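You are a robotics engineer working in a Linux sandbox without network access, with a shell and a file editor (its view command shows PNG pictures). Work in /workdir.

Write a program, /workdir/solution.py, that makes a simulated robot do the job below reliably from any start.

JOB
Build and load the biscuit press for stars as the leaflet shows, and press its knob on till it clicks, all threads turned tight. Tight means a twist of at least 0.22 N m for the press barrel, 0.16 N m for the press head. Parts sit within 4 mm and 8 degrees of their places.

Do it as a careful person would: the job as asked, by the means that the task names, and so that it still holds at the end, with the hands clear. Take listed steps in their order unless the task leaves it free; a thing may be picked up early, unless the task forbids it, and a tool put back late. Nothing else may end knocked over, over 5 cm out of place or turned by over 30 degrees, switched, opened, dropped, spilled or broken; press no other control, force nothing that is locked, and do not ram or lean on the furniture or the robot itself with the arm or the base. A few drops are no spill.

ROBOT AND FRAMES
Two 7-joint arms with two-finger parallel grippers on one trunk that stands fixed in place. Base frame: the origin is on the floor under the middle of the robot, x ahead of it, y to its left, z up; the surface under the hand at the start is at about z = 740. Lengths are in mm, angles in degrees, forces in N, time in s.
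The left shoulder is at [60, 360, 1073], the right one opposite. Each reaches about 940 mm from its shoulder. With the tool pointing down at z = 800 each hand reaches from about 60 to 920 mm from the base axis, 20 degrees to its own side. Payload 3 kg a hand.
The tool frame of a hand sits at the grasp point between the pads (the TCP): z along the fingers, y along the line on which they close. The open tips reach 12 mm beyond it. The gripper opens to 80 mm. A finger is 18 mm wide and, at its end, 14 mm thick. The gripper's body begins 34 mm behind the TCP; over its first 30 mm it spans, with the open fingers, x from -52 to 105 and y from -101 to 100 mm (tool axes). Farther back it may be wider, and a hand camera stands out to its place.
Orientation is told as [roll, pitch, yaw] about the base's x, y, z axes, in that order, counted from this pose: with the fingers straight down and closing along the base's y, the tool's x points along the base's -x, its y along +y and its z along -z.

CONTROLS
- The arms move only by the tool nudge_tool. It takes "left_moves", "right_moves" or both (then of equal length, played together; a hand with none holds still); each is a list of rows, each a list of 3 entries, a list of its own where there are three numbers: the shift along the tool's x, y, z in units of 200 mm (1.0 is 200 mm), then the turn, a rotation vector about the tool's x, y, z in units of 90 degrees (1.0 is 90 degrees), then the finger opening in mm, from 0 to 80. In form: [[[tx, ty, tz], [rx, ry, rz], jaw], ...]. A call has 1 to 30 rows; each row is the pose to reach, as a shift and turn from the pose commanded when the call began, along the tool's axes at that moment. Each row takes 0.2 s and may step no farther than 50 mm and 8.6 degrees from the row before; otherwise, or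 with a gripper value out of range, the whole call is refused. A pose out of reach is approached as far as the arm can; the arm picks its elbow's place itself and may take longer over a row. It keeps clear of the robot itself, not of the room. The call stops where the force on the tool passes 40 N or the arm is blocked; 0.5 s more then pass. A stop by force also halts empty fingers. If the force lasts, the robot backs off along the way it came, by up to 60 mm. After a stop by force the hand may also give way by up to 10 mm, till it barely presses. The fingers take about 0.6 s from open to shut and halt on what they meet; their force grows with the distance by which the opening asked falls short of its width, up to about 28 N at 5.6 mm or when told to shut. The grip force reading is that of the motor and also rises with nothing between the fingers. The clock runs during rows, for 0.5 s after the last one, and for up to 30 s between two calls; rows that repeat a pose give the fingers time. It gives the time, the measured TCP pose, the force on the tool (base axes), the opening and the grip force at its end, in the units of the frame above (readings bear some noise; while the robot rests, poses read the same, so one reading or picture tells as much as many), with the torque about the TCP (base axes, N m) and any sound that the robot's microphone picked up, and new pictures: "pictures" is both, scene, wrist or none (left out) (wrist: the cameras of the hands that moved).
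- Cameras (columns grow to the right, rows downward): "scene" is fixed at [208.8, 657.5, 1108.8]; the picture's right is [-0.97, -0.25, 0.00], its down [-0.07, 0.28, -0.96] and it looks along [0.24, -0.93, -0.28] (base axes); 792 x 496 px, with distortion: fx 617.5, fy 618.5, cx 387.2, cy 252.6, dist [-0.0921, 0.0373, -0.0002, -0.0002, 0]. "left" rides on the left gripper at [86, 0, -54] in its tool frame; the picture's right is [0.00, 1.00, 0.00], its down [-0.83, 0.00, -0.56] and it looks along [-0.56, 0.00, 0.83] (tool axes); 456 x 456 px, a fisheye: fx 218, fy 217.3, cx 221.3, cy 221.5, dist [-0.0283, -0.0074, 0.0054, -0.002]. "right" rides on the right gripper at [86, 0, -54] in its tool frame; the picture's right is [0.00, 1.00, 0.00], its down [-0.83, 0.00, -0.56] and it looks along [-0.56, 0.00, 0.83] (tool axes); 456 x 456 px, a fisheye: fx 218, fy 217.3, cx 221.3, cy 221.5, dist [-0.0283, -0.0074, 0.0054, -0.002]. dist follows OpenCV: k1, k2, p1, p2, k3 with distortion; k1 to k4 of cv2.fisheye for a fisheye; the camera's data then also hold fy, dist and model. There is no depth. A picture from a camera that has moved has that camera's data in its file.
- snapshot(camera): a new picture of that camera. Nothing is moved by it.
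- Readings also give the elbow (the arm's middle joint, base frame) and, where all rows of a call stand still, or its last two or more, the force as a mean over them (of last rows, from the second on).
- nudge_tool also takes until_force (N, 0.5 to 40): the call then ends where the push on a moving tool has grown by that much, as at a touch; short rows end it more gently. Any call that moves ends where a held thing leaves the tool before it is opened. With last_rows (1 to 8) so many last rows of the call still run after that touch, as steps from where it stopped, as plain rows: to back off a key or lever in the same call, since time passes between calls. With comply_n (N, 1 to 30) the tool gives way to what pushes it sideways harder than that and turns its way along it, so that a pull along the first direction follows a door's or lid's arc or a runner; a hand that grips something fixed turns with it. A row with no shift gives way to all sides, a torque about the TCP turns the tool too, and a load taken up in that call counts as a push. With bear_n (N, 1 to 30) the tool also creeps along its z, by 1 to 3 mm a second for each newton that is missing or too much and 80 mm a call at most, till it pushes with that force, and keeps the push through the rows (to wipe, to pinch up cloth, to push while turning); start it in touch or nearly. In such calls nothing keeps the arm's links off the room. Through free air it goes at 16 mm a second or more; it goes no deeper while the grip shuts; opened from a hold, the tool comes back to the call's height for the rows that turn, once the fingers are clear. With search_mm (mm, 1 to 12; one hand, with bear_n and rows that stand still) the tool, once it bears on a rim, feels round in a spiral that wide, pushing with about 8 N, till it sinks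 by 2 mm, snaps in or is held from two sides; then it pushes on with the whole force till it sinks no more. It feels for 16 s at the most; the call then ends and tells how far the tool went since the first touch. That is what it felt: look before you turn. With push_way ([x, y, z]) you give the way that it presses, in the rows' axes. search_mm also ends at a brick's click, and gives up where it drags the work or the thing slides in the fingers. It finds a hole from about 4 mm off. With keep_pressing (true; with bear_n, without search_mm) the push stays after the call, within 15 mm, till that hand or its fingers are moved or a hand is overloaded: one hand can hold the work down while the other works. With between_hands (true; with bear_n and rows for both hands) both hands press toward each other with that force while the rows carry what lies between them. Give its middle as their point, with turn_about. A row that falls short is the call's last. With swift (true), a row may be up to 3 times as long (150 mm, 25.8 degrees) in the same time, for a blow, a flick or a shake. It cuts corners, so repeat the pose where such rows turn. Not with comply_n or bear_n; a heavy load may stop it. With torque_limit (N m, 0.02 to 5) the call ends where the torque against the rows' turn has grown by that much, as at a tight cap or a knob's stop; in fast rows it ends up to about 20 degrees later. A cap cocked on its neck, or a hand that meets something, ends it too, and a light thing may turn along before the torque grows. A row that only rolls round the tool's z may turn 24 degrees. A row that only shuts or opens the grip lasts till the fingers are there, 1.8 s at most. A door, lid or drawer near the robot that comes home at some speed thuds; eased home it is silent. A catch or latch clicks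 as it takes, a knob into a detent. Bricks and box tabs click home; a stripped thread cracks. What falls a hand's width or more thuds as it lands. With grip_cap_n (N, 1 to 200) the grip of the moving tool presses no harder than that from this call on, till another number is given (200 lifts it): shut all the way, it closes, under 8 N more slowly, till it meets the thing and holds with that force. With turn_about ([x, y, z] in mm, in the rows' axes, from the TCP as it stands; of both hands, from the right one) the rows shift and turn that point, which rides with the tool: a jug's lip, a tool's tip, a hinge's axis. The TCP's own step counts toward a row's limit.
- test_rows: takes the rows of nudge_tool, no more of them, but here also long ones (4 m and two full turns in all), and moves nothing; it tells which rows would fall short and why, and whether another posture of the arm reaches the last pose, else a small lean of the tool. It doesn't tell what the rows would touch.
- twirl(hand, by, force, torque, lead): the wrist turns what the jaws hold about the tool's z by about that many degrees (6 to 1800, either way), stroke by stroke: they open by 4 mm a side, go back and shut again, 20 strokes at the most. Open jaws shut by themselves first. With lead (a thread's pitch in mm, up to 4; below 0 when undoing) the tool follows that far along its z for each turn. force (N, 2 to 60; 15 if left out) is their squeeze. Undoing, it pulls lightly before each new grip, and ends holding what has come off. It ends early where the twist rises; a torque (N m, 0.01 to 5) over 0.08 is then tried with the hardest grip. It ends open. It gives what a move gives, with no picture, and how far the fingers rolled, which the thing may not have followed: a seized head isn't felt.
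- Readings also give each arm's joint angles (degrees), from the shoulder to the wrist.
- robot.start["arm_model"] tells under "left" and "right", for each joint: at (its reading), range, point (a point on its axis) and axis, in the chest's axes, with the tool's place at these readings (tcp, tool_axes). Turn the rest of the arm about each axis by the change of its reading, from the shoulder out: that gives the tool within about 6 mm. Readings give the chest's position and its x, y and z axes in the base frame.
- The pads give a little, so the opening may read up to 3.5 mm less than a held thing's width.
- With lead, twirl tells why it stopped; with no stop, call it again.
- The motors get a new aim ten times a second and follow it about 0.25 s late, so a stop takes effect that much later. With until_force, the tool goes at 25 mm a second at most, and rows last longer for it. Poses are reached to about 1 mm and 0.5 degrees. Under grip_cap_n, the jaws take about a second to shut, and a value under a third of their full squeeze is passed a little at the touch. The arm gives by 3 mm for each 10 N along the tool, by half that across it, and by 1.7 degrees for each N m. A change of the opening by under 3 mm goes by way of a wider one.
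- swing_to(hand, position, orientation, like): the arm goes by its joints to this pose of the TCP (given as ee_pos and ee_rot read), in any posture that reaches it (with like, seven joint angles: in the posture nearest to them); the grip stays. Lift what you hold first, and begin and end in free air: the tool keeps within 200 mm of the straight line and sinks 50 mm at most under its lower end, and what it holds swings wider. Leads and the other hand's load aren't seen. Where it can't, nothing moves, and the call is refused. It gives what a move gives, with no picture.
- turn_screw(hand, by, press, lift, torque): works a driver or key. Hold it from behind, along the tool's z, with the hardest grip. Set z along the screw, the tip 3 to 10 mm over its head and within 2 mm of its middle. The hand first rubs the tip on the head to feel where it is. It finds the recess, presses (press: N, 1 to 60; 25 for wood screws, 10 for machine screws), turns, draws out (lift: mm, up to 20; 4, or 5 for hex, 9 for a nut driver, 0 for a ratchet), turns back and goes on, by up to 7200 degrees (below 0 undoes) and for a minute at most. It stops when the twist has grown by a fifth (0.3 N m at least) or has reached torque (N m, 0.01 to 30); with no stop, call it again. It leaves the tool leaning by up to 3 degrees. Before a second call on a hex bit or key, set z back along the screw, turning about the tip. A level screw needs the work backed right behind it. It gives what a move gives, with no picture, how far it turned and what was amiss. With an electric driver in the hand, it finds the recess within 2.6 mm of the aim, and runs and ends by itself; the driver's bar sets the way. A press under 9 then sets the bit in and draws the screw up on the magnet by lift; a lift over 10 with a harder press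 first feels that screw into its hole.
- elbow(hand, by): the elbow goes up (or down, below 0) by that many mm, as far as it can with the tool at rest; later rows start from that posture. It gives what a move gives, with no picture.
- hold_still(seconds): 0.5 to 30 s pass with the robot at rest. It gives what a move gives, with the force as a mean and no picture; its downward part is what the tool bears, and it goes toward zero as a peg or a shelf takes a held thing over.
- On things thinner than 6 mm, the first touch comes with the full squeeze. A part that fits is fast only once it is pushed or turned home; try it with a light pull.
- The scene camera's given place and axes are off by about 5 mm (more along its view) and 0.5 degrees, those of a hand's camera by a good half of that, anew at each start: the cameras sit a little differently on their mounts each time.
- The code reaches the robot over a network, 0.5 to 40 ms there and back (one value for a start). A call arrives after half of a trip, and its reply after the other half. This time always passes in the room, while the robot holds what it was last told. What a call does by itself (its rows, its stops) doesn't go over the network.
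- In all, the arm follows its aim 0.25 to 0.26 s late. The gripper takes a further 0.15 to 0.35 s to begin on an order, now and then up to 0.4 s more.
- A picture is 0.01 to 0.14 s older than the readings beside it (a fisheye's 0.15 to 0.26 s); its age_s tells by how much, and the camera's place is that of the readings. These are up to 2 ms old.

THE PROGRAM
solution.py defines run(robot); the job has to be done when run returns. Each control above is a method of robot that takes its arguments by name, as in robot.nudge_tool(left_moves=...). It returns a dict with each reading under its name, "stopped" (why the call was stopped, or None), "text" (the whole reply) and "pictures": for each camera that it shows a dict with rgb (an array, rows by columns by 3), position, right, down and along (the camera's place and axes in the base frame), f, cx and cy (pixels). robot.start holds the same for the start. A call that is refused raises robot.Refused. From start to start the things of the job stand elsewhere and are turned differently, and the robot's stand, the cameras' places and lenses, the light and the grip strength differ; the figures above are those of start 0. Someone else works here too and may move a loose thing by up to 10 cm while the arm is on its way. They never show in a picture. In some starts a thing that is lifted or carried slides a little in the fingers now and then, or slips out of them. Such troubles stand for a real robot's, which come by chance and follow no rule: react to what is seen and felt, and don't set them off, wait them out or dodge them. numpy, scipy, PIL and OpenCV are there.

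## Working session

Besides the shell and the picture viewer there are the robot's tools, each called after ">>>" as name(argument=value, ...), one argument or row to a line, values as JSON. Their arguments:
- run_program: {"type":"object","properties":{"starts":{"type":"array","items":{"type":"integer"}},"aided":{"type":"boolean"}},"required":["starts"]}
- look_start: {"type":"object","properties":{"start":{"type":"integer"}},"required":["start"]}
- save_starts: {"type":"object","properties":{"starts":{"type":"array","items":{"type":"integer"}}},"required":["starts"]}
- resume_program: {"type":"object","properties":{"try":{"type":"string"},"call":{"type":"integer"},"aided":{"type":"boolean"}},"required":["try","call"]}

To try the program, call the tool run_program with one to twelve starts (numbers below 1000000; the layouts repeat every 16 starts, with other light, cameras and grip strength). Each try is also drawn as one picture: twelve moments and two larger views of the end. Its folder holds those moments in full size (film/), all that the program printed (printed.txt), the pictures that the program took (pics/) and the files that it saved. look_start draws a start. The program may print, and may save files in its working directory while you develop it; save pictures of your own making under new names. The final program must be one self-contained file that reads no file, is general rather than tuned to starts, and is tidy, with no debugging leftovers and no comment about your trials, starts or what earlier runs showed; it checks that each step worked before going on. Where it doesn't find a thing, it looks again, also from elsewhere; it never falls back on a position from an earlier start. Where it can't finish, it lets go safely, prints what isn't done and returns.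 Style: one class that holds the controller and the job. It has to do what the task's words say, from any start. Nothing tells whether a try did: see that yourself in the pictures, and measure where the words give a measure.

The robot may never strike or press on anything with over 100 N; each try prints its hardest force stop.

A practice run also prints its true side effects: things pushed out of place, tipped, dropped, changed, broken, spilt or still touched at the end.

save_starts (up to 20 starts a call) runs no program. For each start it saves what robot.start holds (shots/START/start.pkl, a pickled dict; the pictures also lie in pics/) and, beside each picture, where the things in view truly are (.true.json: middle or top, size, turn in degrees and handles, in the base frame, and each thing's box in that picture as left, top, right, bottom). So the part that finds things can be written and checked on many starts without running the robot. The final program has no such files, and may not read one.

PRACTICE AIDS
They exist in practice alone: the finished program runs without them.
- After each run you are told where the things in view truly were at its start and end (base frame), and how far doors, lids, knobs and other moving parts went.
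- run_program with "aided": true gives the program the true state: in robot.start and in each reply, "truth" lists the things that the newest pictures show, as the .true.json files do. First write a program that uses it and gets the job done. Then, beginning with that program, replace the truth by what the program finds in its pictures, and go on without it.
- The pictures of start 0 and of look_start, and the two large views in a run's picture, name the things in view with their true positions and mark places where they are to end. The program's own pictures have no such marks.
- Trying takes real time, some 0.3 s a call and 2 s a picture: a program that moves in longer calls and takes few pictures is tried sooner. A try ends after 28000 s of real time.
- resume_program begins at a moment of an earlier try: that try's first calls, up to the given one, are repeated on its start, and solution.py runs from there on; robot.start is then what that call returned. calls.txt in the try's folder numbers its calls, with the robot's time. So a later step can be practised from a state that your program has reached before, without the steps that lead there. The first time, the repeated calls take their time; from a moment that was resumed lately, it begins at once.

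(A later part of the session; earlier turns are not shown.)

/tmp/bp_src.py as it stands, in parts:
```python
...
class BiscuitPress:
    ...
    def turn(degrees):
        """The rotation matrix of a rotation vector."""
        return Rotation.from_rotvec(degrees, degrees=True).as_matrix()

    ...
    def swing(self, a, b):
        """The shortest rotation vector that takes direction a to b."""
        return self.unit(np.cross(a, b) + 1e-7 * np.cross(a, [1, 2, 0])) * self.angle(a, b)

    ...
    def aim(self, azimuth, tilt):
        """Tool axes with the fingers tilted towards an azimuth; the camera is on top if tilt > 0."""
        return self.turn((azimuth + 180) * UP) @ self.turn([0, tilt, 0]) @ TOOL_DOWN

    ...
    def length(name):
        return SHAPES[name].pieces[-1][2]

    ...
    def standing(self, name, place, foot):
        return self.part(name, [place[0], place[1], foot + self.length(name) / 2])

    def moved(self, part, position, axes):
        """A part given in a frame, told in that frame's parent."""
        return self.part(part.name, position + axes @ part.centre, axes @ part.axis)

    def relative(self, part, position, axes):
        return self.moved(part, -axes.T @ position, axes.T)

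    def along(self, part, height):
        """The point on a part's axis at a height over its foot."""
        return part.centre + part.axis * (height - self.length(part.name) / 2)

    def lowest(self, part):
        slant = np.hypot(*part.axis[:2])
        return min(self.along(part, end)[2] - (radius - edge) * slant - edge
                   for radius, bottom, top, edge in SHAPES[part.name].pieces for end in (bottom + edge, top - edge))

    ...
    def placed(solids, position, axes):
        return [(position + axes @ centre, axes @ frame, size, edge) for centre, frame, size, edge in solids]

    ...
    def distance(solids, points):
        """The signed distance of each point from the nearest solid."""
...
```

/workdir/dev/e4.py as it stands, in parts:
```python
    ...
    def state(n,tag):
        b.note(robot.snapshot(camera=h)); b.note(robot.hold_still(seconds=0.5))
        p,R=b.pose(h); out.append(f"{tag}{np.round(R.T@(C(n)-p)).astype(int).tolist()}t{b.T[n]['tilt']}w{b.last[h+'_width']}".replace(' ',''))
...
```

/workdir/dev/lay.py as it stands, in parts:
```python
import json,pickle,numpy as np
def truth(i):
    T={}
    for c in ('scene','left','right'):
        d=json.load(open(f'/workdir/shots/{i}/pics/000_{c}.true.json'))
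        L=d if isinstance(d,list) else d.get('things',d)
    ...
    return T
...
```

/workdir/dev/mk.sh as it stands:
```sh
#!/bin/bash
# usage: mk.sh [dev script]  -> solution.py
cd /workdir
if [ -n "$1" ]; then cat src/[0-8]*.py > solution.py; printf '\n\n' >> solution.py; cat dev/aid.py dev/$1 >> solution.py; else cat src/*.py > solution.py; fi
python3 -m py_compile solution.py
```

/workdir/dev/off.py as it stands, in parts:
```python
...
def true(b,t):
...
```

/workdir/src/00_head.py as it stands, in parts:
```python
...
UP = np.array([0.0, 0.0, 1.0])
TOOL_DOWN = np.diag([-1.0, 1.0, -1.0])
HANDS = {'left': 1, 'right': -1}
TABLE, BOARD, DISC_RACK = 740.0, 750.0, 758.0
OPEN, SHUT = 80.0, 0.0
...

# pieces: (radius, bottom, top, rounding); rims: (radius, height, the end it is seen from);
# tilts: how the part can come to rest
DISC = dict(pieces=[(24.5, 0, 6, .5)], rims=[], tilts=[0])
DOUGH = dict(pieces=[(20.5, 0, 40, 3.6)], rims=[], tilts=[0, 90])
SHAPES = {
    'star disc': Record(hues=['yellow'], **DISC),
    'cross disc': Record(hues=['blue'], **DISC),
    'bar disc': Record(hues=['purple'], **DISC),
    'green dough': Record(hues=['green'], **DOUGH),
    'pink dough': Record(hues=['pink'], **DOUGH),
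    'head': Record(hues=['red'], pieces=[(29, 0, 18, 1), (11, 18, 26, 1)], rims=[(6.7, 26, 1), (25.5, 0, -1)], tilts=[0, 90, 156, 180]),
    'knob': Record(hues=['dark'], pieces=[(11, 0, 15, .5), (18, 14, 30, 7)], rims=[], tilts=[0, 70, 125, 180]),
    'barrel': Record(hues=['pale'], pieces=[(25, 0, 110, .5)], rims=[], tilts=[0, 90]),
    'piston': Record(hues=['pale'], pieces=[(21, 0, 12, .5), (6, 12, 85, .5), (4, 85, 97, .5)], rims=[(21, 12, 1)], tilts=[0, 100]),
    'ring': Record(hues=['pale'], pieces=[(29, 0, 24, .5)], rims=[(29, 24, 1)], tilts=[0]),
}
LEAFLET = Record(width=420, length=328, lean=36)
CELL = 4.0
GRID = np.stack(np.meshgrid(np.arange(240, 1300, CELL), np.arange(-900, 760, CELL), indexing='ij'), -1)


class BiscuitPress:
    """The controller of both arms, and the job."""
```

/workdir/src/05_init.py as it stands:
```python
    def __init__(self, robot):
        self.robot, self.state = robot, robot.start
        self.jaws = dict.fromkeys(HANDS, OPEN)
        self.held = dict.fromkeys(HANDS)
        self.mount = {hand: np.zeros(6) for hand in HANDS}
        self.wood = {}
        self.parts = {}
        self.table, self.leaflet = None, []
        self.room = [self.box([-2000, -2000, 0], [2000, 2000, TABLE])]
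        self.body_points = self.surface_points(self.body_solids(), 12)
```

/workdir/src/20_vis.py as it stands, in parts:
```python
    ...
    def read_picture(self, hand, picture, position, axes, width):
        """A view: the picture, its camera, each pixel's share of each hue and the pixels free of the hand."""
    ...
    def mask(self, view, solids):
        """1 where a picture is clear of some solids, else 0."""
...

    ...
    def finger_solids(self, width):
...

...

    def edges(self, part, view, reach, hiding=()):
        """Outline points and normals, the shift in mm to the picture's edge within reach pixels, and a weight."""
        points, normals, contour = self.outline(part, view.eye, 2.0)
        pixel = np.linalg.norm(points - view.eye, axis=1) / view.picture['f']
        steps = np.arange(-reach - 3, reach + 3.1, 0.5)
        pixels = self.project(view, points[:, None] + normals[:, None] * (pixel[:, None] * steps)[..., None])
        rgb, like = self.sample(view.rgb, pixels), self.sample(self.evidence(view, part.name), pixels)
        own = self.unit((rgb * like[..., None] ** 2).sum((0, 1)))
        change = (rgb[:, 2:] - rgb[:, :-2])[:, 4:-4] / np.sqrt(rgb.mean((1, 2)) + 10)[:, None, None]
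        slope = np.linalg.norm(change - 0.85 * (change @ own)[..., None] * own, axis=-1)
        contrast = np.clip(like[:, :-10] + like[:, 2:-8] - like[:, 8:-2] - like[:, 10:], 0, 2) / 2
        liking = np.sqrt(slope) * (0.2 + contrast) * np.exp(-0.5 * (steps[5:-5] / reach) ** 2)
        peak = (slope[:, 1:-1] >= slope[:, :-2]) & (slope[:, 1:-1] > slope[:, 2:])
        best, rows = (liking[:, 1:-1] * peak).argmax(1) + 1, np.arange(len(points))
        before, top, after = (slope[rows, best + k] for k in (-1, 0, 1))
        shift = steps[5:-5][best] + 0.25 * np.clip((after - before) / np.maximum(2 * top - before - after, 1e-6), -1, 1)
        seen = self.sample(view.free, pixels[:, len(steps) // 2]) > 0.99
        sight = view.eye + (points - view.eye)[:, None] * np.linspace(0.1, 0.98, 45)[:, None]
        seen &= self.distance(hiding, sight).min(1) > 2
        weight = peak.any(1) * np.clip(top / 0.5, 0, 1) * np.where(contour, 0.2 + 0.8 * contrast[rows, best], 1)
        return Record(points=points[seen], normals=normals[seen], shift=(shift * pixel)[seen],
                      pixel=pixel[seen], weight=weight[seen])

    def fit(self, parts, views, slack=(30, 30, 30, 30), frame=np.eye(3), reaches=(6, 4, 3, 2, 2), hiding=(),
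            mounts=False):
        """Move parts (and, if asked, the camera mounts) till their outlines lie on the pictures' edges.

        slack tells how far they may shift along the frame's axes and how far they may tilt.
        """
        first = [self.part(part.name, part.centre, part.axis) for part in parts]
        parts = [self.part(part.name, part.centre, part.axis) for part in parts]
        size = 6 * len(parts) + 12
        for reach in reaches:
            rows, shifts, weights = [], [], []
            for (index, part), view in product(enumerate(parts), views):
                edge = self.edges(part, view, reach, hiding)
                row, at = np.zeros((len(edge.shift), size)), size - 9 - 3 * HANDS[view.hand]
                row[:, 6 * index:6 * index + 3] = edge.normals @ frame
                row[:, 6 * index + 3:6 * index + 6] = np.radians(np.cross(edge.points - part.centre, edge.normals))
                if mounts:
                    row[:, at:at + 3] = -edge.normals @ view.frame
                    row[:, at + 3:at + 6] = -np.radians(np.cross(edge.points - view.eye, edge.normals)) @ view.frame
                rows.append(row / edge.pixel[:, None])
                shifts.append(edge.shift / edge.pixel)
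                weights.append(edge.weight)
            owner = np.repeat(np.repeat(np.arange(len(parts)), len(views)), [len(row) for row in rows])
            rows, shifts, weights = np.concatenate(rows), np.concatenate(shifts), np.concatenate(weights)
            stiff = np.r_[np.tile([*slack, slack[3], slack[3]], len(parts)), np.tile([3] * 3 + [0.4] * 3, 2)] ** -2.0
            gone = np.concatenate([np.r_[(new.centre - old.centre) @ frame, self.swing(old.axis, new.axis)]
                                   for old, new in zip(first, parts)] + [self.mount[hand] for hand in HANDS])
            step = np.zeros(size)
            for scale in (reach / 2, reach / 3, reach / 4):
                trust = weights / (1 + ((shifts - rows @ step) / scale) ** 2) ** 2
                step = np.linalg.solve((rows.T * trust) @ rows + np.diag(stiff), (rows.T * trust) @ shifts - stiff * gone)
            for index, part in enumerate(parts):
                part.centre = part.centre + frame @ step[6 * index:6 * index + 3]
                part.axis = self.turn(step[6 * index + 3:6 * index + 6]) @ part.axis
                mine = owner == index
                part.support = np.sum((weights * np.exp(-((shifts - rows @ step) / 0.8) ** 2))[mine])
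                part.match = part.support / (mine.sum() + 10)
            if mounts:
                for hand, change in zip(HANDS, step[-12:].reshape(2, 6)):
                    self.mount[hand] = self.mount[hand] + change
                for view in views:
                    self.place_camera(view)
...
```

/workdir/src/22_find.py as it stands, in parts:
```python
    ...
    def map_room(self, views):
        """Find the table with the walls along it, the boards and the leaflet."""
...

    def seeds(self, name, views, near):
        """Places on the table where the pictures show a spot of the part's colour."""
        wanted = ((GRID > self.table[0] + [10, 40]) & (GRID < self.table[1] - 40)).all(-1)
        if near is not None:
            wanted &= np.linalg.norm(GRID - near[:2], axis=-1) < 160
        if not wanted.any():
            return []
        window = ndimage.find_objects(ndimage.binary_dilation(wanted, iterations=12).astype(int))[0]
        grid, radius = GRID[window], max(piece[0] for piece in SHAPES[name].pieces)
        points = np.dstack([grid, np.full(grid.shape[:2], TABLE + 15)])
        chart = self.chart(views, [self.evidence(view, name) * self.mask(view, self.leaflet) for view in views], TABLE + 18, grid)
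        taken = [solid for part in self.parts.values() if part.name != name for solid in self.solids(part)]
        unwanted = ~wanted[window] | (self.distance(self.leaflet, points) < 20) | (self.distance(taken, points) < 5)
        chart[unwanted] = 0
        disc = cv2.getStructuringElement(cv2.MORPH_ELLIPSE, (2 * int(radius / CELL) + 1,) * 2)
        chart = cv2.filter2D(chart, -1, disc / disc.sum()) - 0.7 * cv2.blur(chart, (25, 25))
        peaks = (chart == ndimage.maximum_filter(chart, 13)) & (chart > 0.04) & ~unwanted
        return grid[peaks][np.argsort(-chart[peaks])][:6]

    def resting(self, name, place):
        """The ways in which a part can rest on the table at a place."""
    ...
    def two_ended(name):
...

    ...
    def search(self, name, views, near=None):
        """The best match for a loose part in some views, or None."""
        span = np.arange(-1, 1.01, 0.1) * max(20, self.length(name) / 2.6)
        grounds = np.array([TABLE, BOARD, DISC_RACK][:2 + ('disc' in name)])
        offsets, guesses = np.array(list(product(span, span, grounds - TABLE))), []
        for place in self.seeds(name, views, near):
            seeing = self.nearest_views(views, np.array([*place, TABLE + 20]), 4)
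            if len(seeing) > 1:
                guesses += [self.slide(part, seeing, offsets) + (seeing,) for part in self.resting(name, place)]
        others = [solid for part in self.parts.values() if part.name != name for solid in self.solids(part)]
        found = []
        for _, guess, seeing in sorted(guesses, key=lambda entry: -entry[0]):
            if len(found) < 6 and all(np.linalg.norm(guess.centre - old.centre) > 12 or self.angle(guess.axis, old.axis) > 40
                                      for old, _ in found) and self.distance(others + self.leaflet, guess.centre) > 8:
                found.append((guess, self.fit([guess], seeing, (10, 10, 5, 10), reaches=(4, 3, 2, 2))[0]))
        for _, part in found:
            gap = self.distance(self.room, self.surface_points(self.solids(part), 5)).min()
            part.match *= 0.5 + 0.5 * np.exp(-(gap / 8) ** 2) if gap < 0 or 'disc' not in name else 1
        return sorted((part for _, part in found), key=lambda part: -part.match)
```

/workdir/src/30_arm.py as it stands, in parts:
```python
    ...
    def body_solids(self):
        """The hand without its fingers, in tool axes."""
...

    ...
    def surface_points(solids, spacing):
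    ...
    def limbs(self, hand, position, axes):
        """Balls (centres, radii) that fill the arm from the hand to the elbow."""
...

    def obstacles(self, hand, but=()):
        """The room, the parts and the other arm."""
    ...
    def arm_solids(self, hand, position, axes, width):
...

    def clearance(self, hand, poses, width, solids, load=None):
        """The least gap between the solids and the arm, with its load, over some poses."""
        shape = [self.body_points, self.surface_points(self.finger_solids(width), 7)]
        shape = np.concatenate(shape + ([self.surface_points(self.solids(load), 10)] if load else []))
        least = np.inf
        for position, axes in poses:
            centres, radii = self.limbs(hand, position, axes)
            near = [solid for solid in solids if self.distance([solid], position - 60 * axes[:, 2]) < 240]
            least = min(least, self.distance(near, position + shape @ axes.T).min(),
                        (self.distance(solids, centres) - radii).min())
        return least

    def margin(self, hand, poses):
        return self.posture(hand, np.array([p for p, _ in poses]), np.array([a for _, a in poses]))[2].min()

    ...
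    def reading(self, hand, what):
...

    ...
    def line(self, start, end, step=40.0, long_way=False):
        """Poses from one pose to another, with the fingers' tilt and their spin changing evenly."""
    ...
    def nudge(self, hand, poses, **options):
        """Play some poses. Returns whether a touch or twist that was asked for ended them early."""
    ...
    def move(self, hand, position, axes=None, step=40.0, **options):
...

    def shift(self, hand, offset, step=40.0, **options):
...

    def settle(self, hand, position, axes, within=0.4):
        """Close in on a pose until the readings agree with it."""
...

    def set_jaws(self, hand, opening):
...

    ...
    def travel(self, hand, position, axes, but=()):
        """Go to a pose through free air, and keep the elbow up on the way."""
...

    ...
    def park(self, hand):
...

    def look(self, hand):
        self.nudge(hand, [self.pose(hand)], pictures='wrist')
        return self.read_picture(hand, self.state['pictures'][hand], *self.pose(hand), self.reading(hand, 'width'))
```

```bash
cd /workdir && sed -i "s/pieces=\[(11, 0, 15, .5), (18, 14, 30, 7)\]/pieces=[(12, 0, 16, .5), (18, 16, 26, 1.5), (13, 24, 30, 3)]/" src/00_head.py && cd dev && python3 - <<'EOF'
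from lay import *
for i in range(16):
    T=truth(i); B=[t for n,t in T.items() if 'parts' in n and 'board' in n]
    print(i,' '.join(f"{n[:6]}({t['centre'][0]:.0f},{t['centre'][1]:.0f},{t['centre'][2]-740:.0f}"+(f",T{t['tilt']:.0f}" if t.get('tilt',0)>3 else '')+')' for n,t in sorted(T.items()) if not any(k in n for k in('cloth','cross','bar d','leaf'))))
EOF
```

```text
0 barrel(628,-392,55) disc b(480,154,9) green (353,-66,20) head(441,-196,13) knob(601,-174,15) nose r(560,-15,12) parts (480,-335,5) pink d(566,-98,20) piston(427,-403,58) star d(389,113,21)
1 barrel(606,-142,65) disc b(525,306,9) green (476,133,20) head(488,-317,19,T12) knob(657,-46,15) nose r(551,17,12) parts (530,-185,5) pink d(430,427,20,T90) piston(353,19,48) star d(446,246,21)
2 barrel(884,-426,25,T90) disc b(675,98,9) green (623,240,20,T90) head(537,-143,13) knob(633,-146,15) nose r(717,-196,12) parts (688,-363,5) pink d(792,-84,20) piston(625,-272,58) star d(584,57,21)
3 barrel(598,-275,65) disc b(481,248,9) green (536,94,20) head(449,-222,23) knob(587,-76,21,T126) nose r(578,-29,12) parts (488,-237,5) pink d(564,390,20) piston(417,-108,48) star d(390,208,21)
4 barrel(436,-87,25,T90) disc b(580,205,9) green (466,72,20) head(542,-386,23) knob(678,-129,15) nose r(700,30,12) parts (564,-280,5) pink d(499,284,30) piston(572,-113,48) star d(490,163,21)
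5 barrel(581,-123,65) disc b(580,305,9) green (697,127,20) head(625,-304,21,T17) knob(515,31,15) nose r(628,6,12) parts (580,-185,5) pink d(493,423,20) piston(720,-63,48) star d(490,263,21)
6 barrel(459,-9,55) disc b(533,303,9) green (397,329,30) head(585,-157,23) knob(666,-220,15) nose r(465,79,12) parts (530,-185,5) pink d(642,110,20) piston(627,-285,58) star d(445,256,21)
7 barrel(415,-230,55) disc b(543,102,9) green (588,-15,20) head(523,-316,23) knob(615,-516,16,T70) nose r(590,-121,12) parts (526,-378,5) pink d(396,-89,20) piston(467,-479,58) star d(453,60,21)
8 barrel(674,-121,55) disc b(630,155,9) green (717,12,20,T90) head(529,-466,19,T13) knob(748,-190,15) nose r(623,4,12) parts (625,-339,5) pink d(604,208,30) piston(483,-35,48) star d(540,113,21)
9 barrel(544,-56,25,T90) disc b(530,255,9) green (355,239,20) head(597,-48,13) knob(459,113,15) nose r(416,9,12) parts (524,-236,5) pink d(670,94,20) piston(578,110,48) star d(440,213,21)
10 barrel(620,-108,55) disc b(581,146,9) green (479,217,30) head(529,-446,23) knob(555,-244,25) nose r(704,-101,12) parts (560,-340,5) pink d(665,285,20) piston(424,-197,48) star d(493,98,21)
11 barrel(779,-353,55) disc b(630,205,9) green (768,69,20) head(697,-226,23) knob(476,-363,15) nose r(625,45,12) parts (630,-285,5) pink d(470,178,25,T18) piston(510,-152,48) star d(540,163,21)
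12 barrel(491,-98,65) disc b(530,305,9) green (637,449,20,T90) head(462,23,13) knob(545,169,15) nose r(620,-3,12) parts (509,-183,5) pink d(669,162,20) piston(429,-175,58) star d(440,263,21)
13 barrel(391,-225,65) disc b(487,205,9) green (360,239,30) head(460,-342,23) knob(312,-243,15) nose r(552,-5,12) parts (480,-285,5) pink d(608,235,30) piston(495,-180,58) star d(400,158,21)
14 barrel(641,-49,55) disc b(530,205,9) green (485,55,20) head(332,-293,13) knob(698,-291,15) nose r(349,-73,12) parts (492,-275,5) pink d(406,71,20) piston(485,-58,48) star d(440,163,21)
15 barrel(589,-477,55) disc b(530,155,9) green (674,15,20) head(550,-360,23) knob(642,-100,15) nose r(425,-95,12) parts (527,-336,5) pink d(361,131,20) piston(354,-226,48) star d(440,113,21)
```

```bash
cd /workdir && python3 - <<'EOF'
import re
def sub(f,a,b,n=1):
    s=open(f).read(); assert s.count(a)>=1,(f,a); open(f,'w').write(s.replace(a,b))
H='src/00_head.py'
s=open(H).read()
i=s.index('# pieces: (radius'); j=s.index('LEAFLET =')
s=s[:i]+'''# pieces: (radius, bottom, top, rounding); rims: (radius, height, the end it is seen from);
# tilts: how the part can come to rest; grips: (height over the foot, depth beyond the TCP), the best first;
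# slant: the best angle between the fingers and the part's axis
DISC = dict(pieces=[(24.5, 0, 6, .5)], rims=[], tilts=[0], grips=[(4.5, 10.5)], slant=0)
DOUGH = dict(pieces=[(20.5, 0, 40, 3.6)], rims=[], tilts=[0, 90], grips=[(31, 5)], slant=0)
SHAPES = {
    'star disc': Record(hues=['yellow'], **DISC),
    'cross disc': Record(hues=['blue'], **DISC),
    'bar disc': Record(hues=['purple'], **DISC),
    'green dough': Record(hues=['green'], **DOUGH),
    'pink dough': Record(hues=['pink'], **DOUGH),
    'head': Record(hues=['red'], pieces=[(29, 0, 18, 1), (11, 18, 26, 1)], rims=[(6.7, 26, 1), (25.5, 0, -1)],
                   tilts=[0, 90, 156, 180], grips=[(13.3, 4.4), (9, 4)], slant=45),
    'knob': Record(hues=['dark'], pieces=[(12, 0, 16, .5), (18, 16, 26, 1.5), (13, 24, 30, 3)], rims=[],
                   tilts=[0, 70, 125, 180], grips=[(21, 4), (21, 8)], slant=0),
    'barrel': Record(hues=['pale'], pieces=[(25, 0, 110, .5)], rims=[],
                     tilts=[0, 90], grips=[(97, 2), (75, 5), (50, 5)], slant=0),
    'piston': Record(hues=['pale'], pieces=[(21, 0, 12, .5), (6, 12, 85, .5), (4, 85, 97, .5)], rims=[(21, 12, 1)],
                     tilts=[0, 100], grips=[(74, 2), (55, 7)], slant=0),
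    'ring': Record(hues=['pale'], pieces=[(29, 0, 24, .5)], rims=[(29, 24, 1)],
                   tilts=[0], grips=[(17, 3)], slant=0),
    'body': Record(hues=['pale', 'green', 'pink', 'yellow'], pieces=[(29, 0, 24, .5), (25, 24, 124, .5)],
                   rims=[(29, 24, 1), (25, 124, 1)], tilts=[0, 90], grips=[(111, 2), (85, 5)], slant=0),
}

# The leaflet's order. Heights of a part's foot over the press's: where it is above all that it could meet,
# below which it has surely entered, where it comes to rest, and where it ends when screwed or pressed home.
SEATS = {
    'star disc': Record(mouth=24, entered=22.4, rest=8, home=8),
    'barrel': Record(mouth=24, entered=22, rest=20, home=14),
    'green dough': Record(mouth=124, entered=112, rest=14, home=14),
    'pink dough': Record(mouth=124, entered=112, rest=54, home=54),
    'piston': Record(mouth=124, entered=100, rest=94, home=94),
    'head': Record(mouth=191, entered=121, rest=118, home=112),
    'knob': Record(mouth=191, entered=186, rest=179, home=179),
}
PITCH = 3.0
TWISTS = {'barrel': 0.36, 'head': 0.30}
'''+s[j:]
open(H,'w').write(s)

V='src/20_vis.py'
sub(V,'''def fit(self, parts, views, slack=(30, 30, 30, 30), frame=np.eye(3), reaches=(6, 4, 3, 2, 2), hiding=(),
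            mounts=False):''','''def fit(self, parts, views, play, lean, frame=np.eye(3), reaches=(6, 4, 3, 2, 2), mounts=False):''')
sub(V,"slack tells how far they may shift along the frame's axes and how far they may tilt.","play and lean tell how far they may shift along the frame's axes and tilt about them.")
sub(V,"self.edges(part, view, reach, hiding)","self.edges(part, view, reach)")
sub(V,"def edges(self, part, view, reach, hiding=()):","def edges(self, part, view, reach):")
sub(V,'''        sight = view.eye + (points - view.eye)[:, None] * np.linspace(0.1, 0.98, 45)[:, None]
        seen &= self.distance(hiding, sight).min(1) > 2
''','')
sub(V,"np.radians(np.cross(edge.points - part.centre, edge.normals))\n","np.radians(np.cross(edge.points - part.centre, edge.normals)) @ frame\n")
sub(V,'''            stiff = np.r_[np.tile([*slack, slack[3], slack[3]], len(parts)), np.tile([3] * 3 + [0.4] * 3, 2)] ** -2.0
''','')
sub(V,'''        size = 6 * len(parts) + 12
''','''        size = 6 * len(parts) + 12
        stiff = np.r_[np.tile(np.r_[np.ones(3) * play, np.ones(3) * lean], len(parts)), np.tile([3] * 3 + [0.4] * 3, 2)] ** -2.0
''')
sub(V,"self.swing(old.axis, new.axis)]","self.swing(old.axis, new.axis) @ frame]")
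sub(V,"self.turn(step[6 * index + 3:6 * index + 6])","self.turn(frame @ step[6 * index + 3:6 * index + 6])")
F='src/22_find.py'
sub(F,"(10, 10, 5, 10), reaches","(10, 10, 5), 10, reaches")
sub(F,"        taken = [solid for part in self.parts.values() if part.name != name for solid in self.solids(part)]\n","")
sub(F,"self.distance(taken, points)","self.distance(self.rivals(name), points)")
sub(F,"        others = [solid for part in self.parts.values() if part.name != name for solid in self.solids(part)]\n","")
sub(F,"self.distance(others + self.leaflet","self.distance(self.rivals(name) + self.leaflet")
sub(F,"    def seeds(",'''    def rivals(self, name):
        """The solids of the known parts that aren't one with this part."""
        own = self.press if name in self.press else [name]
        return [solid for part in self.parts.values() if part.name not in own for solid in self.solids(part)]

    def seeds(''')
sub(F,'"""The best match for a loose part in some views, or None."""','"""The best match for a loose part in some views, or None if none is good."""')
sub(F,"        return sorted((part for _, part in found), key=lambda part: -part.match)","        return max((part for _, part in found if part.match > 0.24), key=lambda part: part.match, default=None)")
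A='src/30_arm.py'
s=open(A).read()
i=s.index('    def clearance('); j=s.index('    def margin(')
s=s[:i]+'''    def gaps(self, hand, poses, width, solids, load=None):
        """The least gap between each solid and the arm, with its load, over some poses."""
        shape = [self.body_points, self.surface_points(self.finger_solids(width), 7)]
        shape = np.concatenate(shape + ([self.surface_points(self.solids(load), 10)] if load else []))
        least = np.full(len(solids), np.inf)
        for position, axes in poses:
            centres, radii = self.limbs(hand, position, axes)
            points = position + shape @ axes.T
            for index, solid in enumerate(solids):
                gap = self.distance([solid], np.r_[centres, [position - 60 * axes[:, 2]]]) - np.r_[radii, 200]
                near = self.distance([solid], points).min() if gap[-1] < 40 else gap[-1]
                least[index] = min(least[index], gap[:-1].min(), near)
        return least

    def clearance(self, hand, poses, width, solids, load=None):
        return self.gaps(hand, poses, width, solids, load).min()

'''+s[j:]
i=s.index('    def look(')
s=s[:i]+'''    def look(self, hand):
        """A view from a hand's camera. What the hand holds is masked; view.load is a view without that mask."""
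        self.nudge(hand, [self.pose(hand)], pictures='wrist')
        view = self.read_picture(hand, self.state['pictures'][hand], *self.pose(hand), self.reading(hand, 'width'))
        other = self.other(hand)
        if np.linalg.norm(self.pose(other)[0] - view.position) < 200:
            solids = self.body_solids() + self.finger_solids(self.reading(other, 'width'))
            view.free = view.free * self.mask(view, self.placed(solids, *self.pose(other)))
        if self.held[hand]:
            view.load = Record(**vars(view))
            view.free = view.free * self.mask(view, self.solids(self.moved(self.held[hand], *self.pose(hand))))
        return view
'''
open(A,'w').write(s)
sub('src/05_init.py',"        self.parts = {}\n","        self.parts, self.press = {}, ['ring']\n")
EOF
cat > src/40_look.py <<'EOF'

    # ------------------------------------------------------------ looking

    def survey(self):
        """Views of the whole table from above."""
        views = []
        for hand, side in HANDS.items():
            self.park(self.other(hand))
            for x, y in ((430, 330), (660, 330), (660, 90), (430, 90)):
                self.travel(hand, [x, y * side, 1000 + 50 * bool(self.held[hand] or 'piston' in self.press)], TOOL_DOWN)
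                views.append(self.look(hand))
        return views

    def bearing(self, hand, point):
        """The azimuth of a point as seen from a shoulder."""
        return np.degrees(np.arctan2(point[1] - 360 * HANDS[hand], point[0] - 60))

    def look_at(self, hand, point, offset, swivel=0, tilt=0):
        """A view with the point at about an offset in tool axes, from the nearest pose that is clear and in reach."""
        self.park(self.other(hand))
        solids, home = self.obstacles(hand), 180 + self.bearing(hand, point)
        changes = product((0, 30, -30, 60, -60), (0, -20, 20, -35), (0, 30, 60, 100, 150))
        for more, lean, back in sorted(changes, key=lambda change: np.abs(change) @ [1, 2.5, 1]):
            axes = self.aim(home - HANDS[hand] * (swivel + more), tilt + lean)
            pose = point - axes @ (offset + back * UP), axes
            if self.margin(hand, [pose]) > 12 and self.clearance(hand, [pose], OPEN, solids, self.held[hand]) > 20:
                self.travel(hand, *pose)
                return self.look(hand)
        raise LookupError(f'the {hand} hand has no place to look from')

    def close_views(self, hand, part, height=55):
        top = np.array([*part.centre[:2], 2 * part.centre[2] - self.lowest(part)])
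        return [self.look_at(hand, top, (25, side, height)) for side in (-45, 45)]

    def shows(self, view, part):
        """How well a view bears out a part's pose."""
        return self.fit([part], [view], 1, 1, reaches=(3, 2))[0].match

    def note(self, part):
        """Remember where a part is. What is built into the press goes with its foot."""
        if part.name == self.press[0]:
            for name in self.press[1:]:
                self.parts[name].centre[:2] = part.centre[:2]
        self.parts[part.name] = part
        return part

    def nearest_hand(self, point):
        return 'left' if point[1] > 30 else 'right'

    def locate(self, name, hand=None):
        """Find a part by two close views: where it was last seen, else from higher up, else anywhere on the table."""
        misses = 0
        for _ in range(7):
            if name not in self.parts or misses == 2:
                found, misses = self.search(name, self.survey()), 0
                if not found:
                    continue
                self.note(found)
            old = self.parts[name]
            views = self.close_views(hand or self.nearest_hand(old.centre), old, 150 if misses else 55)
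            part = self.search(name, views, old.centre)
            if part:
                self.note(part)
                steady = min(self.shows(view, part) for view in views) > 0.5 * part.match
                if steady and not misses and np.linalg.norm(part.centre - old.centre) < 30:
                    self.check_neighbours(part, views)
                    return part, views
            misses = 0 if part else misses + 1
        raise RuntimeError(f'the {name} is nowhere to be seen')

    def check_neighbours(self, part, views):
        """Look for the things round a part again if they aren't where they were."""
        for name, other in list(self.parts.items()):
            if name != part.name and name not in self.press[1:] and np.linalg.norm(other.centre - part.centre) < 260:
                if self.fit([other], views, 3, 3, reaches=(4, 3, 2))[0].match < 0.2:
                    found = self.search(name, views, other.centre)
                    if found and found.match > 0.35:
                        self.note(found)

    def take_stock(self):
        """Map the room, find the parts, and learn from the coloured ones how the cameras sit on their mounts."""
        views = self.survey()
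        self.map_room(views)
        self.find_all(views)
        for hand, side in HANDS.items():
            for _ in range(3):
                mark = min(self.marks(), key=lambda part: np.linalg.norm(part.centre[:2] - [500, 150 * side]))
                close = [self.look_at(hand, mark.centre, *way) for way in
                         (((0, -40, 130), 0, 25), ((10, 30, 100), -80, 20), ((20, 0, 70), 0, 0),
                          ((40, -30, 110), 80, -20), ((10, 0, 100), 160, 20))]
                marks = self.fit(self.marks(), views + close, 10, 5, reaches=(8, 6, 4, 3, 2, 2), mounts=True)
                self.parts.update((part.name, part) for part in marks)
                if min(self.shows(view, self.parts[mark.name]) for view in close) > 0.3:
                    views += close
                    break
                self.locate(mark.name, hand)
        self.find_all(views[:8], [part.name for part in marks])

    def marks(self):
        return [part for name, part in self.parts.items() if not {'pale', 'dark'} & set(SHAPES[name].hues)]

    def find_all(self, views, known=()):
        for name in SHAPES:
            found = name != 'body' and name not in known and self.search(name, views)
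            if found:
                self.note(found)
EOF
cat > src/50_grip.py <<'EOF'

    # ------------------------------------------------------------ planning grips

    def gripped(self, name, height, depth, slant):
        """A part in tool axes, as it sits in a grip."""
        axis = self.turn([0, -slant, 0]) @ -UP
        return self.part(name, depth * UP + (self.length(name) / 2 - height) * axis, axis)

    def grip_width(self, load):
        """The widest piece of a part that lies between the pads."""
        pads = np.array(list(product((-8, 0, 8), [0], (-8, 0, 11))))
        heights = (pads - self.along(load, 0)) @ load.axis
        return 2 * max((radius for radius, bottom, top, _ in SHAPES[load.name].pieces
                        if bottom < heights.max() and top > heights.min()), default=0)

    def holding(self, load, part, azimuth):
        """The pose at which a hand's load is where a part is."""
        upright = self.turn(self.swing(TOOL_DOWN @ load.axis, UP)) @ TOOL_DOWN
        axes = self.turn(self.swing(UP, part.axis)) @ self.turn((azimuth + 180) * UP) @ upright
        return part.centre - axes @ load.centre, axes

    def best_hold(self, hand, load, part, width, solids, above=40, azimuths=range(0, 360, 10)):
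        """The best pose to hold a part in, with room to come and go, and its cost."""
        home = self.aim(180 + self.bearing(hand, part.centre), 0)
        ranked, best = [], Record(cost=np.inf)
        for azimuth in azimuths:
            position, axes = self.holding(load, part, azimuth)
            way = [(position + offset, axes) for offset in (0, -22 * axes[:, 2], -50 * axes[:, 2], above * UP)]
            margin = self.margin(hand, way) if position[2] - 200 * axes[2, 2] > TABLE + 50 else 0
            if margin > 10:
                ranked.append((max(35 - margin, 0) + 0.03 * self.angle(axes[:, 1], home[:, 1]), azimuth, way))
        for cost, azimuth, way in sorted(ranked, key=lambda entry: entry[0]):
            if cost < best.cost and self.clearance(hand, way[:1], width, solids) > 0.5:
                gaps = self.gaps(hand, way, width, solids)
                cost += 40 * np.exp(-gaps / 6).sum()
                if gaps.min() > 0.5 and cost < best.cost:
                    best = Record(cost=cost, hand=hand, load=load, part=part, width=width, azimuth=azimuth)
        return best

    def plan_pick(self, part, onward, near_hand):
        """The best grip on a part from which the hand can go on; onward(hand, load) gives the cost of that."""
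        shape, best = SHAPES[part.name], Record(cost=np.inf)
        ends = [part] + [self.part(part.name, part.centre, -part.axis)] * self.two_ended(part.name)
        options = [(8 * rank + 0.2 * abs(slant - shape.slant) + 5 * (hand != near_hand), hand, grip, slant, end)
                   for (rank, grip), slant, hand, end in product(enumerate(shape.grips), range(-165, 181, 15), HANDS, ends)
                   if abs(self.angle(end.axis, UP) - abs(slant)) < 62 and (slant % 180 == 0 or 'disc' not in part.name)]
        for cost, hand, grip, slant, end in sorted(options, key=lambda option: option[0]):
            if cost >= best.cost:
                break
            load, solids = self.gripped(part.name, *grip, slant), self.obstacles(hand, HANDS)
            holds = [self.best_hold(hand, load, end, min(self.grip_width(load) + room, OPEN), solids) for room in (22, 12)]
            hold = min(holds, key=lambda hold: hold.cost)
            if cost + hold.cost < best.cost:
                hold.cost += cost + onward(hand, load)
                best = min(best, hold, key=lambda hold: hold.cost)
        return best

    def in_press(self, name, height):
        """A part on the press's axis, with its foot at a height over the press's."""
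        base = self.parts[self.press[0]]
        return self.standing(name, base.centre, self.ground(base.centre) + height)

    def plan_insert(self, hand, load):
        seat = SEATS[load.name]
        solids = self.obstacles(hand, [load.name, *HANDS])
        return self.best_hold(hand, load, self.in_press(load.name, seat.entered + 0.5), self.grip_width(load) + 12,
                              solids, seat.mouth - seat.entered + 25)

    def ground(self, place):
        """The height of what lies under a place."""
        return BOARD if self.distance(self.room, np.array([*place[:2], BOARD - 2])) < 0 else TABLE

    def free_places(self, name, near):
        """Places on the bare table with room round them, the best first."""
        places = GRID[::5, ::5].reshape(-1, 2)
        places = places[((places > self.table[0] + 70) & (places < self.table[1] - 70)).all(1)]
        points = np.c_[places, np.full(len(places), TABLE + 8)]
        room = np.minimum(self.distance(self.rivals(name), points) - 15, self.distance(self.room[1:], points))
        cost = np.linalg.norm(places - near[:2], axis=1) - 3 * np.minimum(room, 70)
        return [places[index] for index in np.argsort(cost) if room[index] > 40]

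    def plan_rest(self, hand, load):
        """Where and how to set a load down: upright if it can be, in reach of both hands."""
        solids = self.obstacles(hand, [load.name, *HANDS])
        for tilt in SHAPES[load.name].tilts:
            for place in self.free_places(load.name, np.array([500, 0]))[:12:4]:
                parts = [part for part in self.resting(load.name, place) if abs(self.angle(part.axis, UP) - tilt) < 1]
                for part in parts[::max(len(parts) // 4, 1)]:
                    hold = self.best_hold(hand, load, part, self.grip_width(load) + 12, solids)
                    if hold.cost < np.inf:
                        hold.cost += 2 * tilt
                        return hold
        return Record(cost=np.inf)

    # ------------------------------------------------------------ handling

    def grasp(self, hold, views=()):
        """Come in along the fingers, with a last look on the way, and shut them on a part."""
        hand, load, part = hold.hand, hold.load, hold.part
        position, axes = self.holding(load, part, hold.azimuth)
        self.jaws[hand] = hold.width
        self.travel(hand, position - 50 * axes[:, 2], axes)
        view = self.look(hand)
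        if self.shows(view, part) < 0.15:
            raise LookupError(f'the {part.name} is no longer where it was')
        if views:
            seen = self.fit([part], [*views, view], 3, 3, reaches=(3, 2, 2))[0]
            part = self.part(part.name, seen.centre, part.axis)
            if part.axis[2] == 1:
                part.centre[2] = hold.part.centre[2]
        position, axes = self.holding(load, part, hold.azimuth)
        self.settle(hand, position - 50 * axes[:, 2], axes, 1.5)
        if self.move(hand, position - 2 * axes[:, 2], axes, 5, until_force=5):
            raise LookupError(f'the fingers met something on the way to the {part.name}')
        self.settle(hand, position, axes)
        position, axes = self.pose(hand)
        self.set_jaws(hand, SHUT)
        if not -4 < self.reading(hand, 'width') - self.grip_width(load) < 2:
            raise LookupError(f'the fingers did not get hold of the {part.name}')
        found = self.relative(part, position, axes)
        return self.part(part.name, found.centre * [1, 0, 1], found.axis * [1, 0, 1])

    def steady(self, part):
        """A part that is seen to stand upright on a level support does so exactly."""
        foot = self.lowest(part)
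        supports = [self.ground(part.centre)] + [DISC_RACK] * ('disc' in part.name)
        level = min(supports, key=lambda height: abs(height - foot))
        axis = part.axis * (np.sign(part.axis[2]) if self.two_ended(part.name) else 1)
        if self.angle(axis, UP) < 7 and abs(self.along(self.part(part.name, part.centre), 0)[2] - level) < 3:
            return self.standing(part.name, part.centre, level)
        return part

    def lift(self, hold, views=()):
        self.park(self.other(hold.hand))
        self.held[hold.hand] = self.grasp(hold, views)
        self.last_seen = self.parts.pop(hold.part.name)
        self.shift(hold.hand, 30 * UP, 10)

    def check_load(self, hand, view):
        """See whether the load has slid in the fingers."""
        load = self.held[hand]
        seen = self.fit([self.moved(load, view.position, view.axes)], [view.load], (8, 0.3, 8), (1, 10, 1), view.axes,
                        (10, 8, 6, 4, 3, 2, 2))[0]
        slid = self.relative(seen, view.position, view.axes)
        if seen.match > 0.2 and (np.linalg.norm(slid.centre - load.centre) > 2 or self.angle(slid.axis, load.axis) > 3):
            self.held[hand] = self.part(load.name, slid.centre * [1, 0, 1], slid.axis * [1, 0, 1])

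    def lower(self, hand, part, azimuth, force=3):
        """Lower the load towards where a part is until it touches. Returns the height of its foot."""
        self.move(hand, *self.holding(self.held[hand], part, azimuth), 1.5, until_force=force)
        return self.along(self.moved(self.held[hand], *self.pose(hand)), 0)[2]

    def release(self, hand):
        """Open the fingers a little and draw them back."""
        if self.held[hand]:
            self.parts[self.held[hand].name] = self.moved(self.held[hand], *self.pose(hand))
        self.held[hand] = None
        self.set_jaws(hand, min(self.reading(hand, 'width') + 13, OPEN))
        self.shift(hand, -50 * self.pose(hand)[1][:, 2], 10)

    def set_down(self, hand, hold=None):
        self.check_load(hand, self.look(hand))
        hold = hold or self.plan_rest(hand, self.held[hand])
        if hold.cost == np.inf:
            raise RuntimeError(f'there is no place to set the {self.held[hand].name} down')
        position, axes = self.holding(self.held[hand], hold.part, hold.azimuth)
        self.travel(hand, position + 20 * UP, axes)
        self.check_load(hand, self.look(hand))
        position, axes = self.holding(self.held[hand], hold.part, hold.azimuth)
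        self.settle(hand, position + 10 * UP, axes)
        self.move(hand, position - 8 * UP, axes, 1.5, until_force=3)
        self.release(hand)

    def insert(self, hand):
        """Lower the load into its seat, feeling for the opening if it lands on the rim."""
        name, seat = self.held[hand].name, SEATS[self.held[hand].name]
        hold = self.hover(hand)
        floor = self.ground(hold.part.centre)
        landed = floor + seat.mouth + 2
        offsets = [0 * UP] + [radius * self.level(azimuth) for radius, count in ((1.1, 6), (2.2, 12))
                              for azimuth in np.arange(count) * 360 / count * (count // 2 - 1 + count // 12 * 0)]
        for offset in offsets:
            place = hold.part.centre + offset
            self.settle(hand, *self.holding(self.held[hand], self.standing(name, place, landed + 2), hold.azimuth), 0.3)
            landed = self.lower(hand, self.standing(name, place, floor + seat.rest - 4), hold.azimuth)
            if landed < floor + seat.entered:
                return
            self.shift(hand, 3 * UP)
        self.shift(hand, (floor + seat.mouth + 20 - landed) * UP, 10)
        raise LookupError(f'the {name} does not go in')

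    def hover(self, hand):
        """Hold the load over the press and look at both, until neither has moved."""
        name, seat = self.held[hand].name, SEATS[self.held[hand].name]
        for _ in range(4):
            hold, load = self.plan_insert(hand, self.held[hand]), self.held[hand]
            if hold.cost == np.inf:
                break
            self.travel(hand, *self.holding(load, self.in_press(name, seat.mouth + 25), hold.azimuth))
            view = self.look(hand)
            self.check_load(hand, view)
            base = self.fit([self.parts[self.press[0]]], [view], (2, 2, 0.01), 0.01, reaches=(4, 3, 2, 2))[0]
            if base.match < 0.15:
                self.note(self.steady(self.locate(self.press[0], hand)[0]))
            elif self.held[hand] is load:
                self.note(base)
                hold.part = self.in_press(name, seat.rest)
                return hold
        raise LookupError(f'the {name} cannot be lined up with the press')
EOF
cat > src/60_screw.py <<'EOF'

    # ------------------------------------------------------------ screwing

    def sweep(self, load, part, solids):
        """The widest range of azimuths through which the right hand can turn a part."""
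        width, first, best = self.grip_width(load) + 14, None, (0, 0)
        for azimuth in np.arange(0, 400, 10) + (self.bearing('right', part.centre) + 30 * (load.axis[0] < 0.2)) // 10 * 10:
            pose = self.holding(load, part, azimuth)
            free = self.margin('right', [pose]) > 18 and self.clearance('right', [pose], width, solids) > 2
            first = (azimuth if first is None else first) if free else None
            if free and azimuth - first > best[1] - best[0]:
                best = first, azimuth
        spare = max(best[1] - best[0] - 180, 0) / 2
        return best[0] + spare, best[1] - spare

    def plan_brace(self, body, height, solids):
        """A level grip of the left hand round the press."""
        holds = (self.best_hold('left', self.gripped('body', height, 4, slant), body, OPEN, solids, 0, range(-120, -59, 10))
                 for slant in (88, 75))
        return min(holds, key=lambda hold: hold.cost)

    def workplace(self):
        """The nearest place where the press can stand while one hand holds it and the other turns its head."""
        here = self.parts[self.press[0]].centre
        solids = self.room + [solid for name in ('knob', 'cross disc', 'bar disc') if name in self.parts
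                              for solid in self.solids(self.parts[name])]
        roomy = self.distance(self.rivals(self.press[0]) + self.room[1:], np.array([*here[:2], TABLE + 8])) > 40
        for place in [here[:2]] * int(roomy) + self.free_places(self.press[0], here)[:150]:
            body = self.standing('body', place, TABLE)
            brace = self.plan_brace(body, 82, solids)
            if brace.cost < 25:
                arm = self.arm_solids('left', *self.holding(brace.load, body, brace.azimuth), 50)
                low, high = self.sweep(self.turning_grip('head'), self.standing('head', place, TABLE + 112), solids + arm)
                if high - low >= 70:
                    return body
        raise RuntimeError('there is no room to work on the press')

    def turning_grip(self, name):
        return self.gripped(name, *SHAPES[name].grips[0], 43 * (name == 'head'))

    def azimuth(self, near):
        """The right hand's azimuth, told in the turn nearest to another."""
        across = self.pose('right')[1][:, 1]
        return near + (np.degrees(np.arctan2(across[1], across[0])) + 270 - near) % 360 - 180

    def twist(self):
        """The clockwise twist between the hands: the lesser of what the two wrists feel."""
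        felt = []
        for _ in range(4):
            self.state = self.robot.hold_still(seconds=0.5)
            felt.append([-side * self.reading(hand, 'moment')[2] for hand, side in HANDS.items()])
        return np.mean(felt, 0).min()

    def stroke(self, part, start, end, step, **options):
        """Turn what the right hand grips along the thread. Returns how far it went."""
        load = self.relative(part, *self.pose('right'))
        angles = np.linspace(0, start - end, int(np.ceil((start - end) / step)) + 1)[1:]
        self.nudge('right', [(part.centre - PITCH * angle / 360 * UP - spin @ self.pose('right')[1] @ load.centre,
                              spin @ self.pose('right')[1]) for angle in angles for spin in [self.turn(-angle * UP)]],
                   **options)
        return start - self.azimuth(end)

    def regrip(self, load, part, azimuth):
        """Open the right hand, take it round the part to an azimuth and shut it again."""
        carried, self.held['right'] = self.held['right'], None
        self.set_jaws('right', min(self.grip_width(load) + 14, OPEN))
        start = self.azimuth(azimuth - 90)
        way = [self.holding(load, part, between) for between in np.linspace(start, azimuth, int(abs(azimuth - start) / 7) + 2)]
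        self.nudge('right', self.line(self.pose('right'), way[0]) + way[1:])
        self.settle('right', *way[-1], 0.6)
        self.set_jaws('right', SHUT)
        self.held['right'] = carried
        if not -4 < self.reading('right', 'width') - self.grip_width(load) < 2:
            raise LookupError(f'the fingers lost the {part.name}')

    def take_to_turn(self, part, views=()):
        """Grip a part of the press with the right hand at the start of a stroke. Returns the strokes' range."""
        load = self.turning_grip(part.name)
        low, high = self.sweep(load, part, self.obstacles('right'))
        if high - low < 30:
            raise LookupError(f'there is no room to turn the {part.name}')
        width = min(self.grip_width(load) + 20, OPEN)
        self.grasp(Record(hand='right', load=load, part=part, width=width, azimuth=high), views)
        return low, high

    def run_down(self, barrel):
        """Screw the barrel into the ring, which the table holds still while the hand presses on it."""
        low, high = self.take_to_turn(barrel)
        turned = 0
        while turned < 780:
            if turned:
                self.regrip(self.turning_grip('barrel'), barrel, high)
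            self.bear(10)
            turned += self.stroke(barrel, high, low, 8)
            barrel = self.in_press('barrel', max(SEATS['barrel'].rest - PITCH * turned / 360, SEATS['barrel'].home))

    def bear(self, force):
        for _ in range(5):
            missing = force - self.reading('right', 'contact_force')[2]
            if missing < 1.5:
                break
            self.shift('right', -min(0.4 * missing, 3) * UP)

    def tighten(self, part, twist, low, high, push):
        """Turn a part with the right hand, against the left, until it is tight. Returns how far it turned."""
        turned = 0
        for _ in range(60):
            felt, now = self.twist(), self.azimuth((low + high) / 2)
            if felt >= twist:
                return turned
            if turned > 1000:
                break
            if now < low + 4:
                self.regrip(self.turning_grip(part.name), part, high)
                self.bear(push)
                felt, now = 0, self.azimuth(high)
            if felt > 0.12:
                angle = self.stroke(part, now, now - max((twist - felt) / 0.1, 1.2), 1)
            else:
                angle = self.stroke(part, now, low, 4, torque_limit=0.12)
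            turned += angle
            part.centre[2] -= PITCH * angle / 360
        raise LookupError(f'the {part.name} does not get tight')
EOF
cat > src/70_job.py <<'EOF'

    # ------------------------------------------------------------ the job

    def inspect(self, name, hand=None):
        """Look at the press. Returns how far a part is over its final place there, or None if it isn't in."""
        base, views = self.locate(self.press[0], hand)
        self.note(self.steady(base))
        seat = SEATS[name]
        fits = [self.fit([self.in_press(name, height)], views, 4, 6, reaches=(4, 3, 2, 2))[0] for height in {seat.rest, seat.home}]
        seen, home = max(fits, key=lambda part: part.match), self.in_press(name, seat.home)
        *aside, over = seen.centre - home.centre
        if seen.match > 0.2 and np.hypot(*aside) < 4 and self.angle(seen.axis, UP) < 8 and -3 < over < seat.rest - seat.home + 3:
            return over
        return None

    def fetch(self, name):
        """Pick a part up so that it can go into the press, if need be by way of the table. Returns the hand."""
        for _ in range(4):
            part, views = self.locate(name)
            part = self.note(self.steady(part))
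            hold = self.plan_pick(part, lambda hand, load: self.plan_insert(hand, load).cost, views[0].hand)
            if hold.cost < np.inf:
                self.lift(hold, views)
                return hold.hand
            self.rearrange(part, views)
        raise LookupError(f'the {name} cannot be taken in a fit grip')

    def rearrange(self, part, views):
        """Stand a part up on a free place, or first a part that is in the way."""
        loose = [other for name, other in self.parts.items() if name in SEATS and name not in self.press]
        for mover in [part] + sorted(loose, key=lambda other: np.linalg.norm(other.centre - part.centre))[1:3]:
            if mover is not part:
                mover, views = self.locate(mover.name)
            hold = self.plan_pick(self.steady(mover), lambda hand, load: self.plan_rest(hand, load).cost, views[0].hand)
            if hold.cost < np.inf:
                self.lift(hold, views)
                return self.set_down(hold.hand)
        raise LookupError(f'no hand can get at the {part.name}')

    def add(self, name, again):
        """Put a part into the press."""
        if not again or self.inspect(name) is None:
            hand = self.fetch(name)
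            self.insert(hand)
            if name == 'knob':
                self.press_home(hand)
            self.shift(hand, 0.7 * UP)
            self.release(hand)
            if self.inspect(name, hand) is None:
                raise LookupError(f'the {name} is not in its place')
        self.parts.pop(name, None)
        if 'disc' not in name and 'dough' not in name:
            self.parts[name] = self.in_press(name, SEATS[name].rest)
            self.press.append(name)

    def press_home(self, hand):
        """Push the knob down until it clicks."""
        for _ in range(16):
            if 'heard' in self.state['text']:
                return
            if self.reading(hand, 'contact_force')[2] > 28:
                break
            self.shift(hand, -1.5 * UP, 0.75)
        raise LookupError('the knob does not click')

    def screw_barrel(self):
        """Run the barrel down on the table, then tighten it in the air, where the left hand can get at the ring."""
        self.park('left')
        self.run_down(self.parts['barrel'])
        body = self.standing('body', self.parts['ring'].centre, self.ground(self.parts['ring'].centre))
        del self.parts['ring'], self.parts['barrel']
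        self.parts['body'], self.press = body, ['body']
        station = self.workplace()
        self.held['right'] = self.part('body', self.turning_grip('body').centre, -UP)
        del self.parts['body']
        self.shift('right', 30 * UP, 10)
        solids = self.obstacles('left', HANDS)
        for height in (70, 100, 130, 160):
            raised = self.standing('body', station.centre, TABLE + height)
            brace = self.plan_brace(raised, 12, solids)
            if brace.cost < 25:
                break
        arm = self.arm_solids('left', *self.holding(brace.load, raised, brace.azimuth), OPEN)
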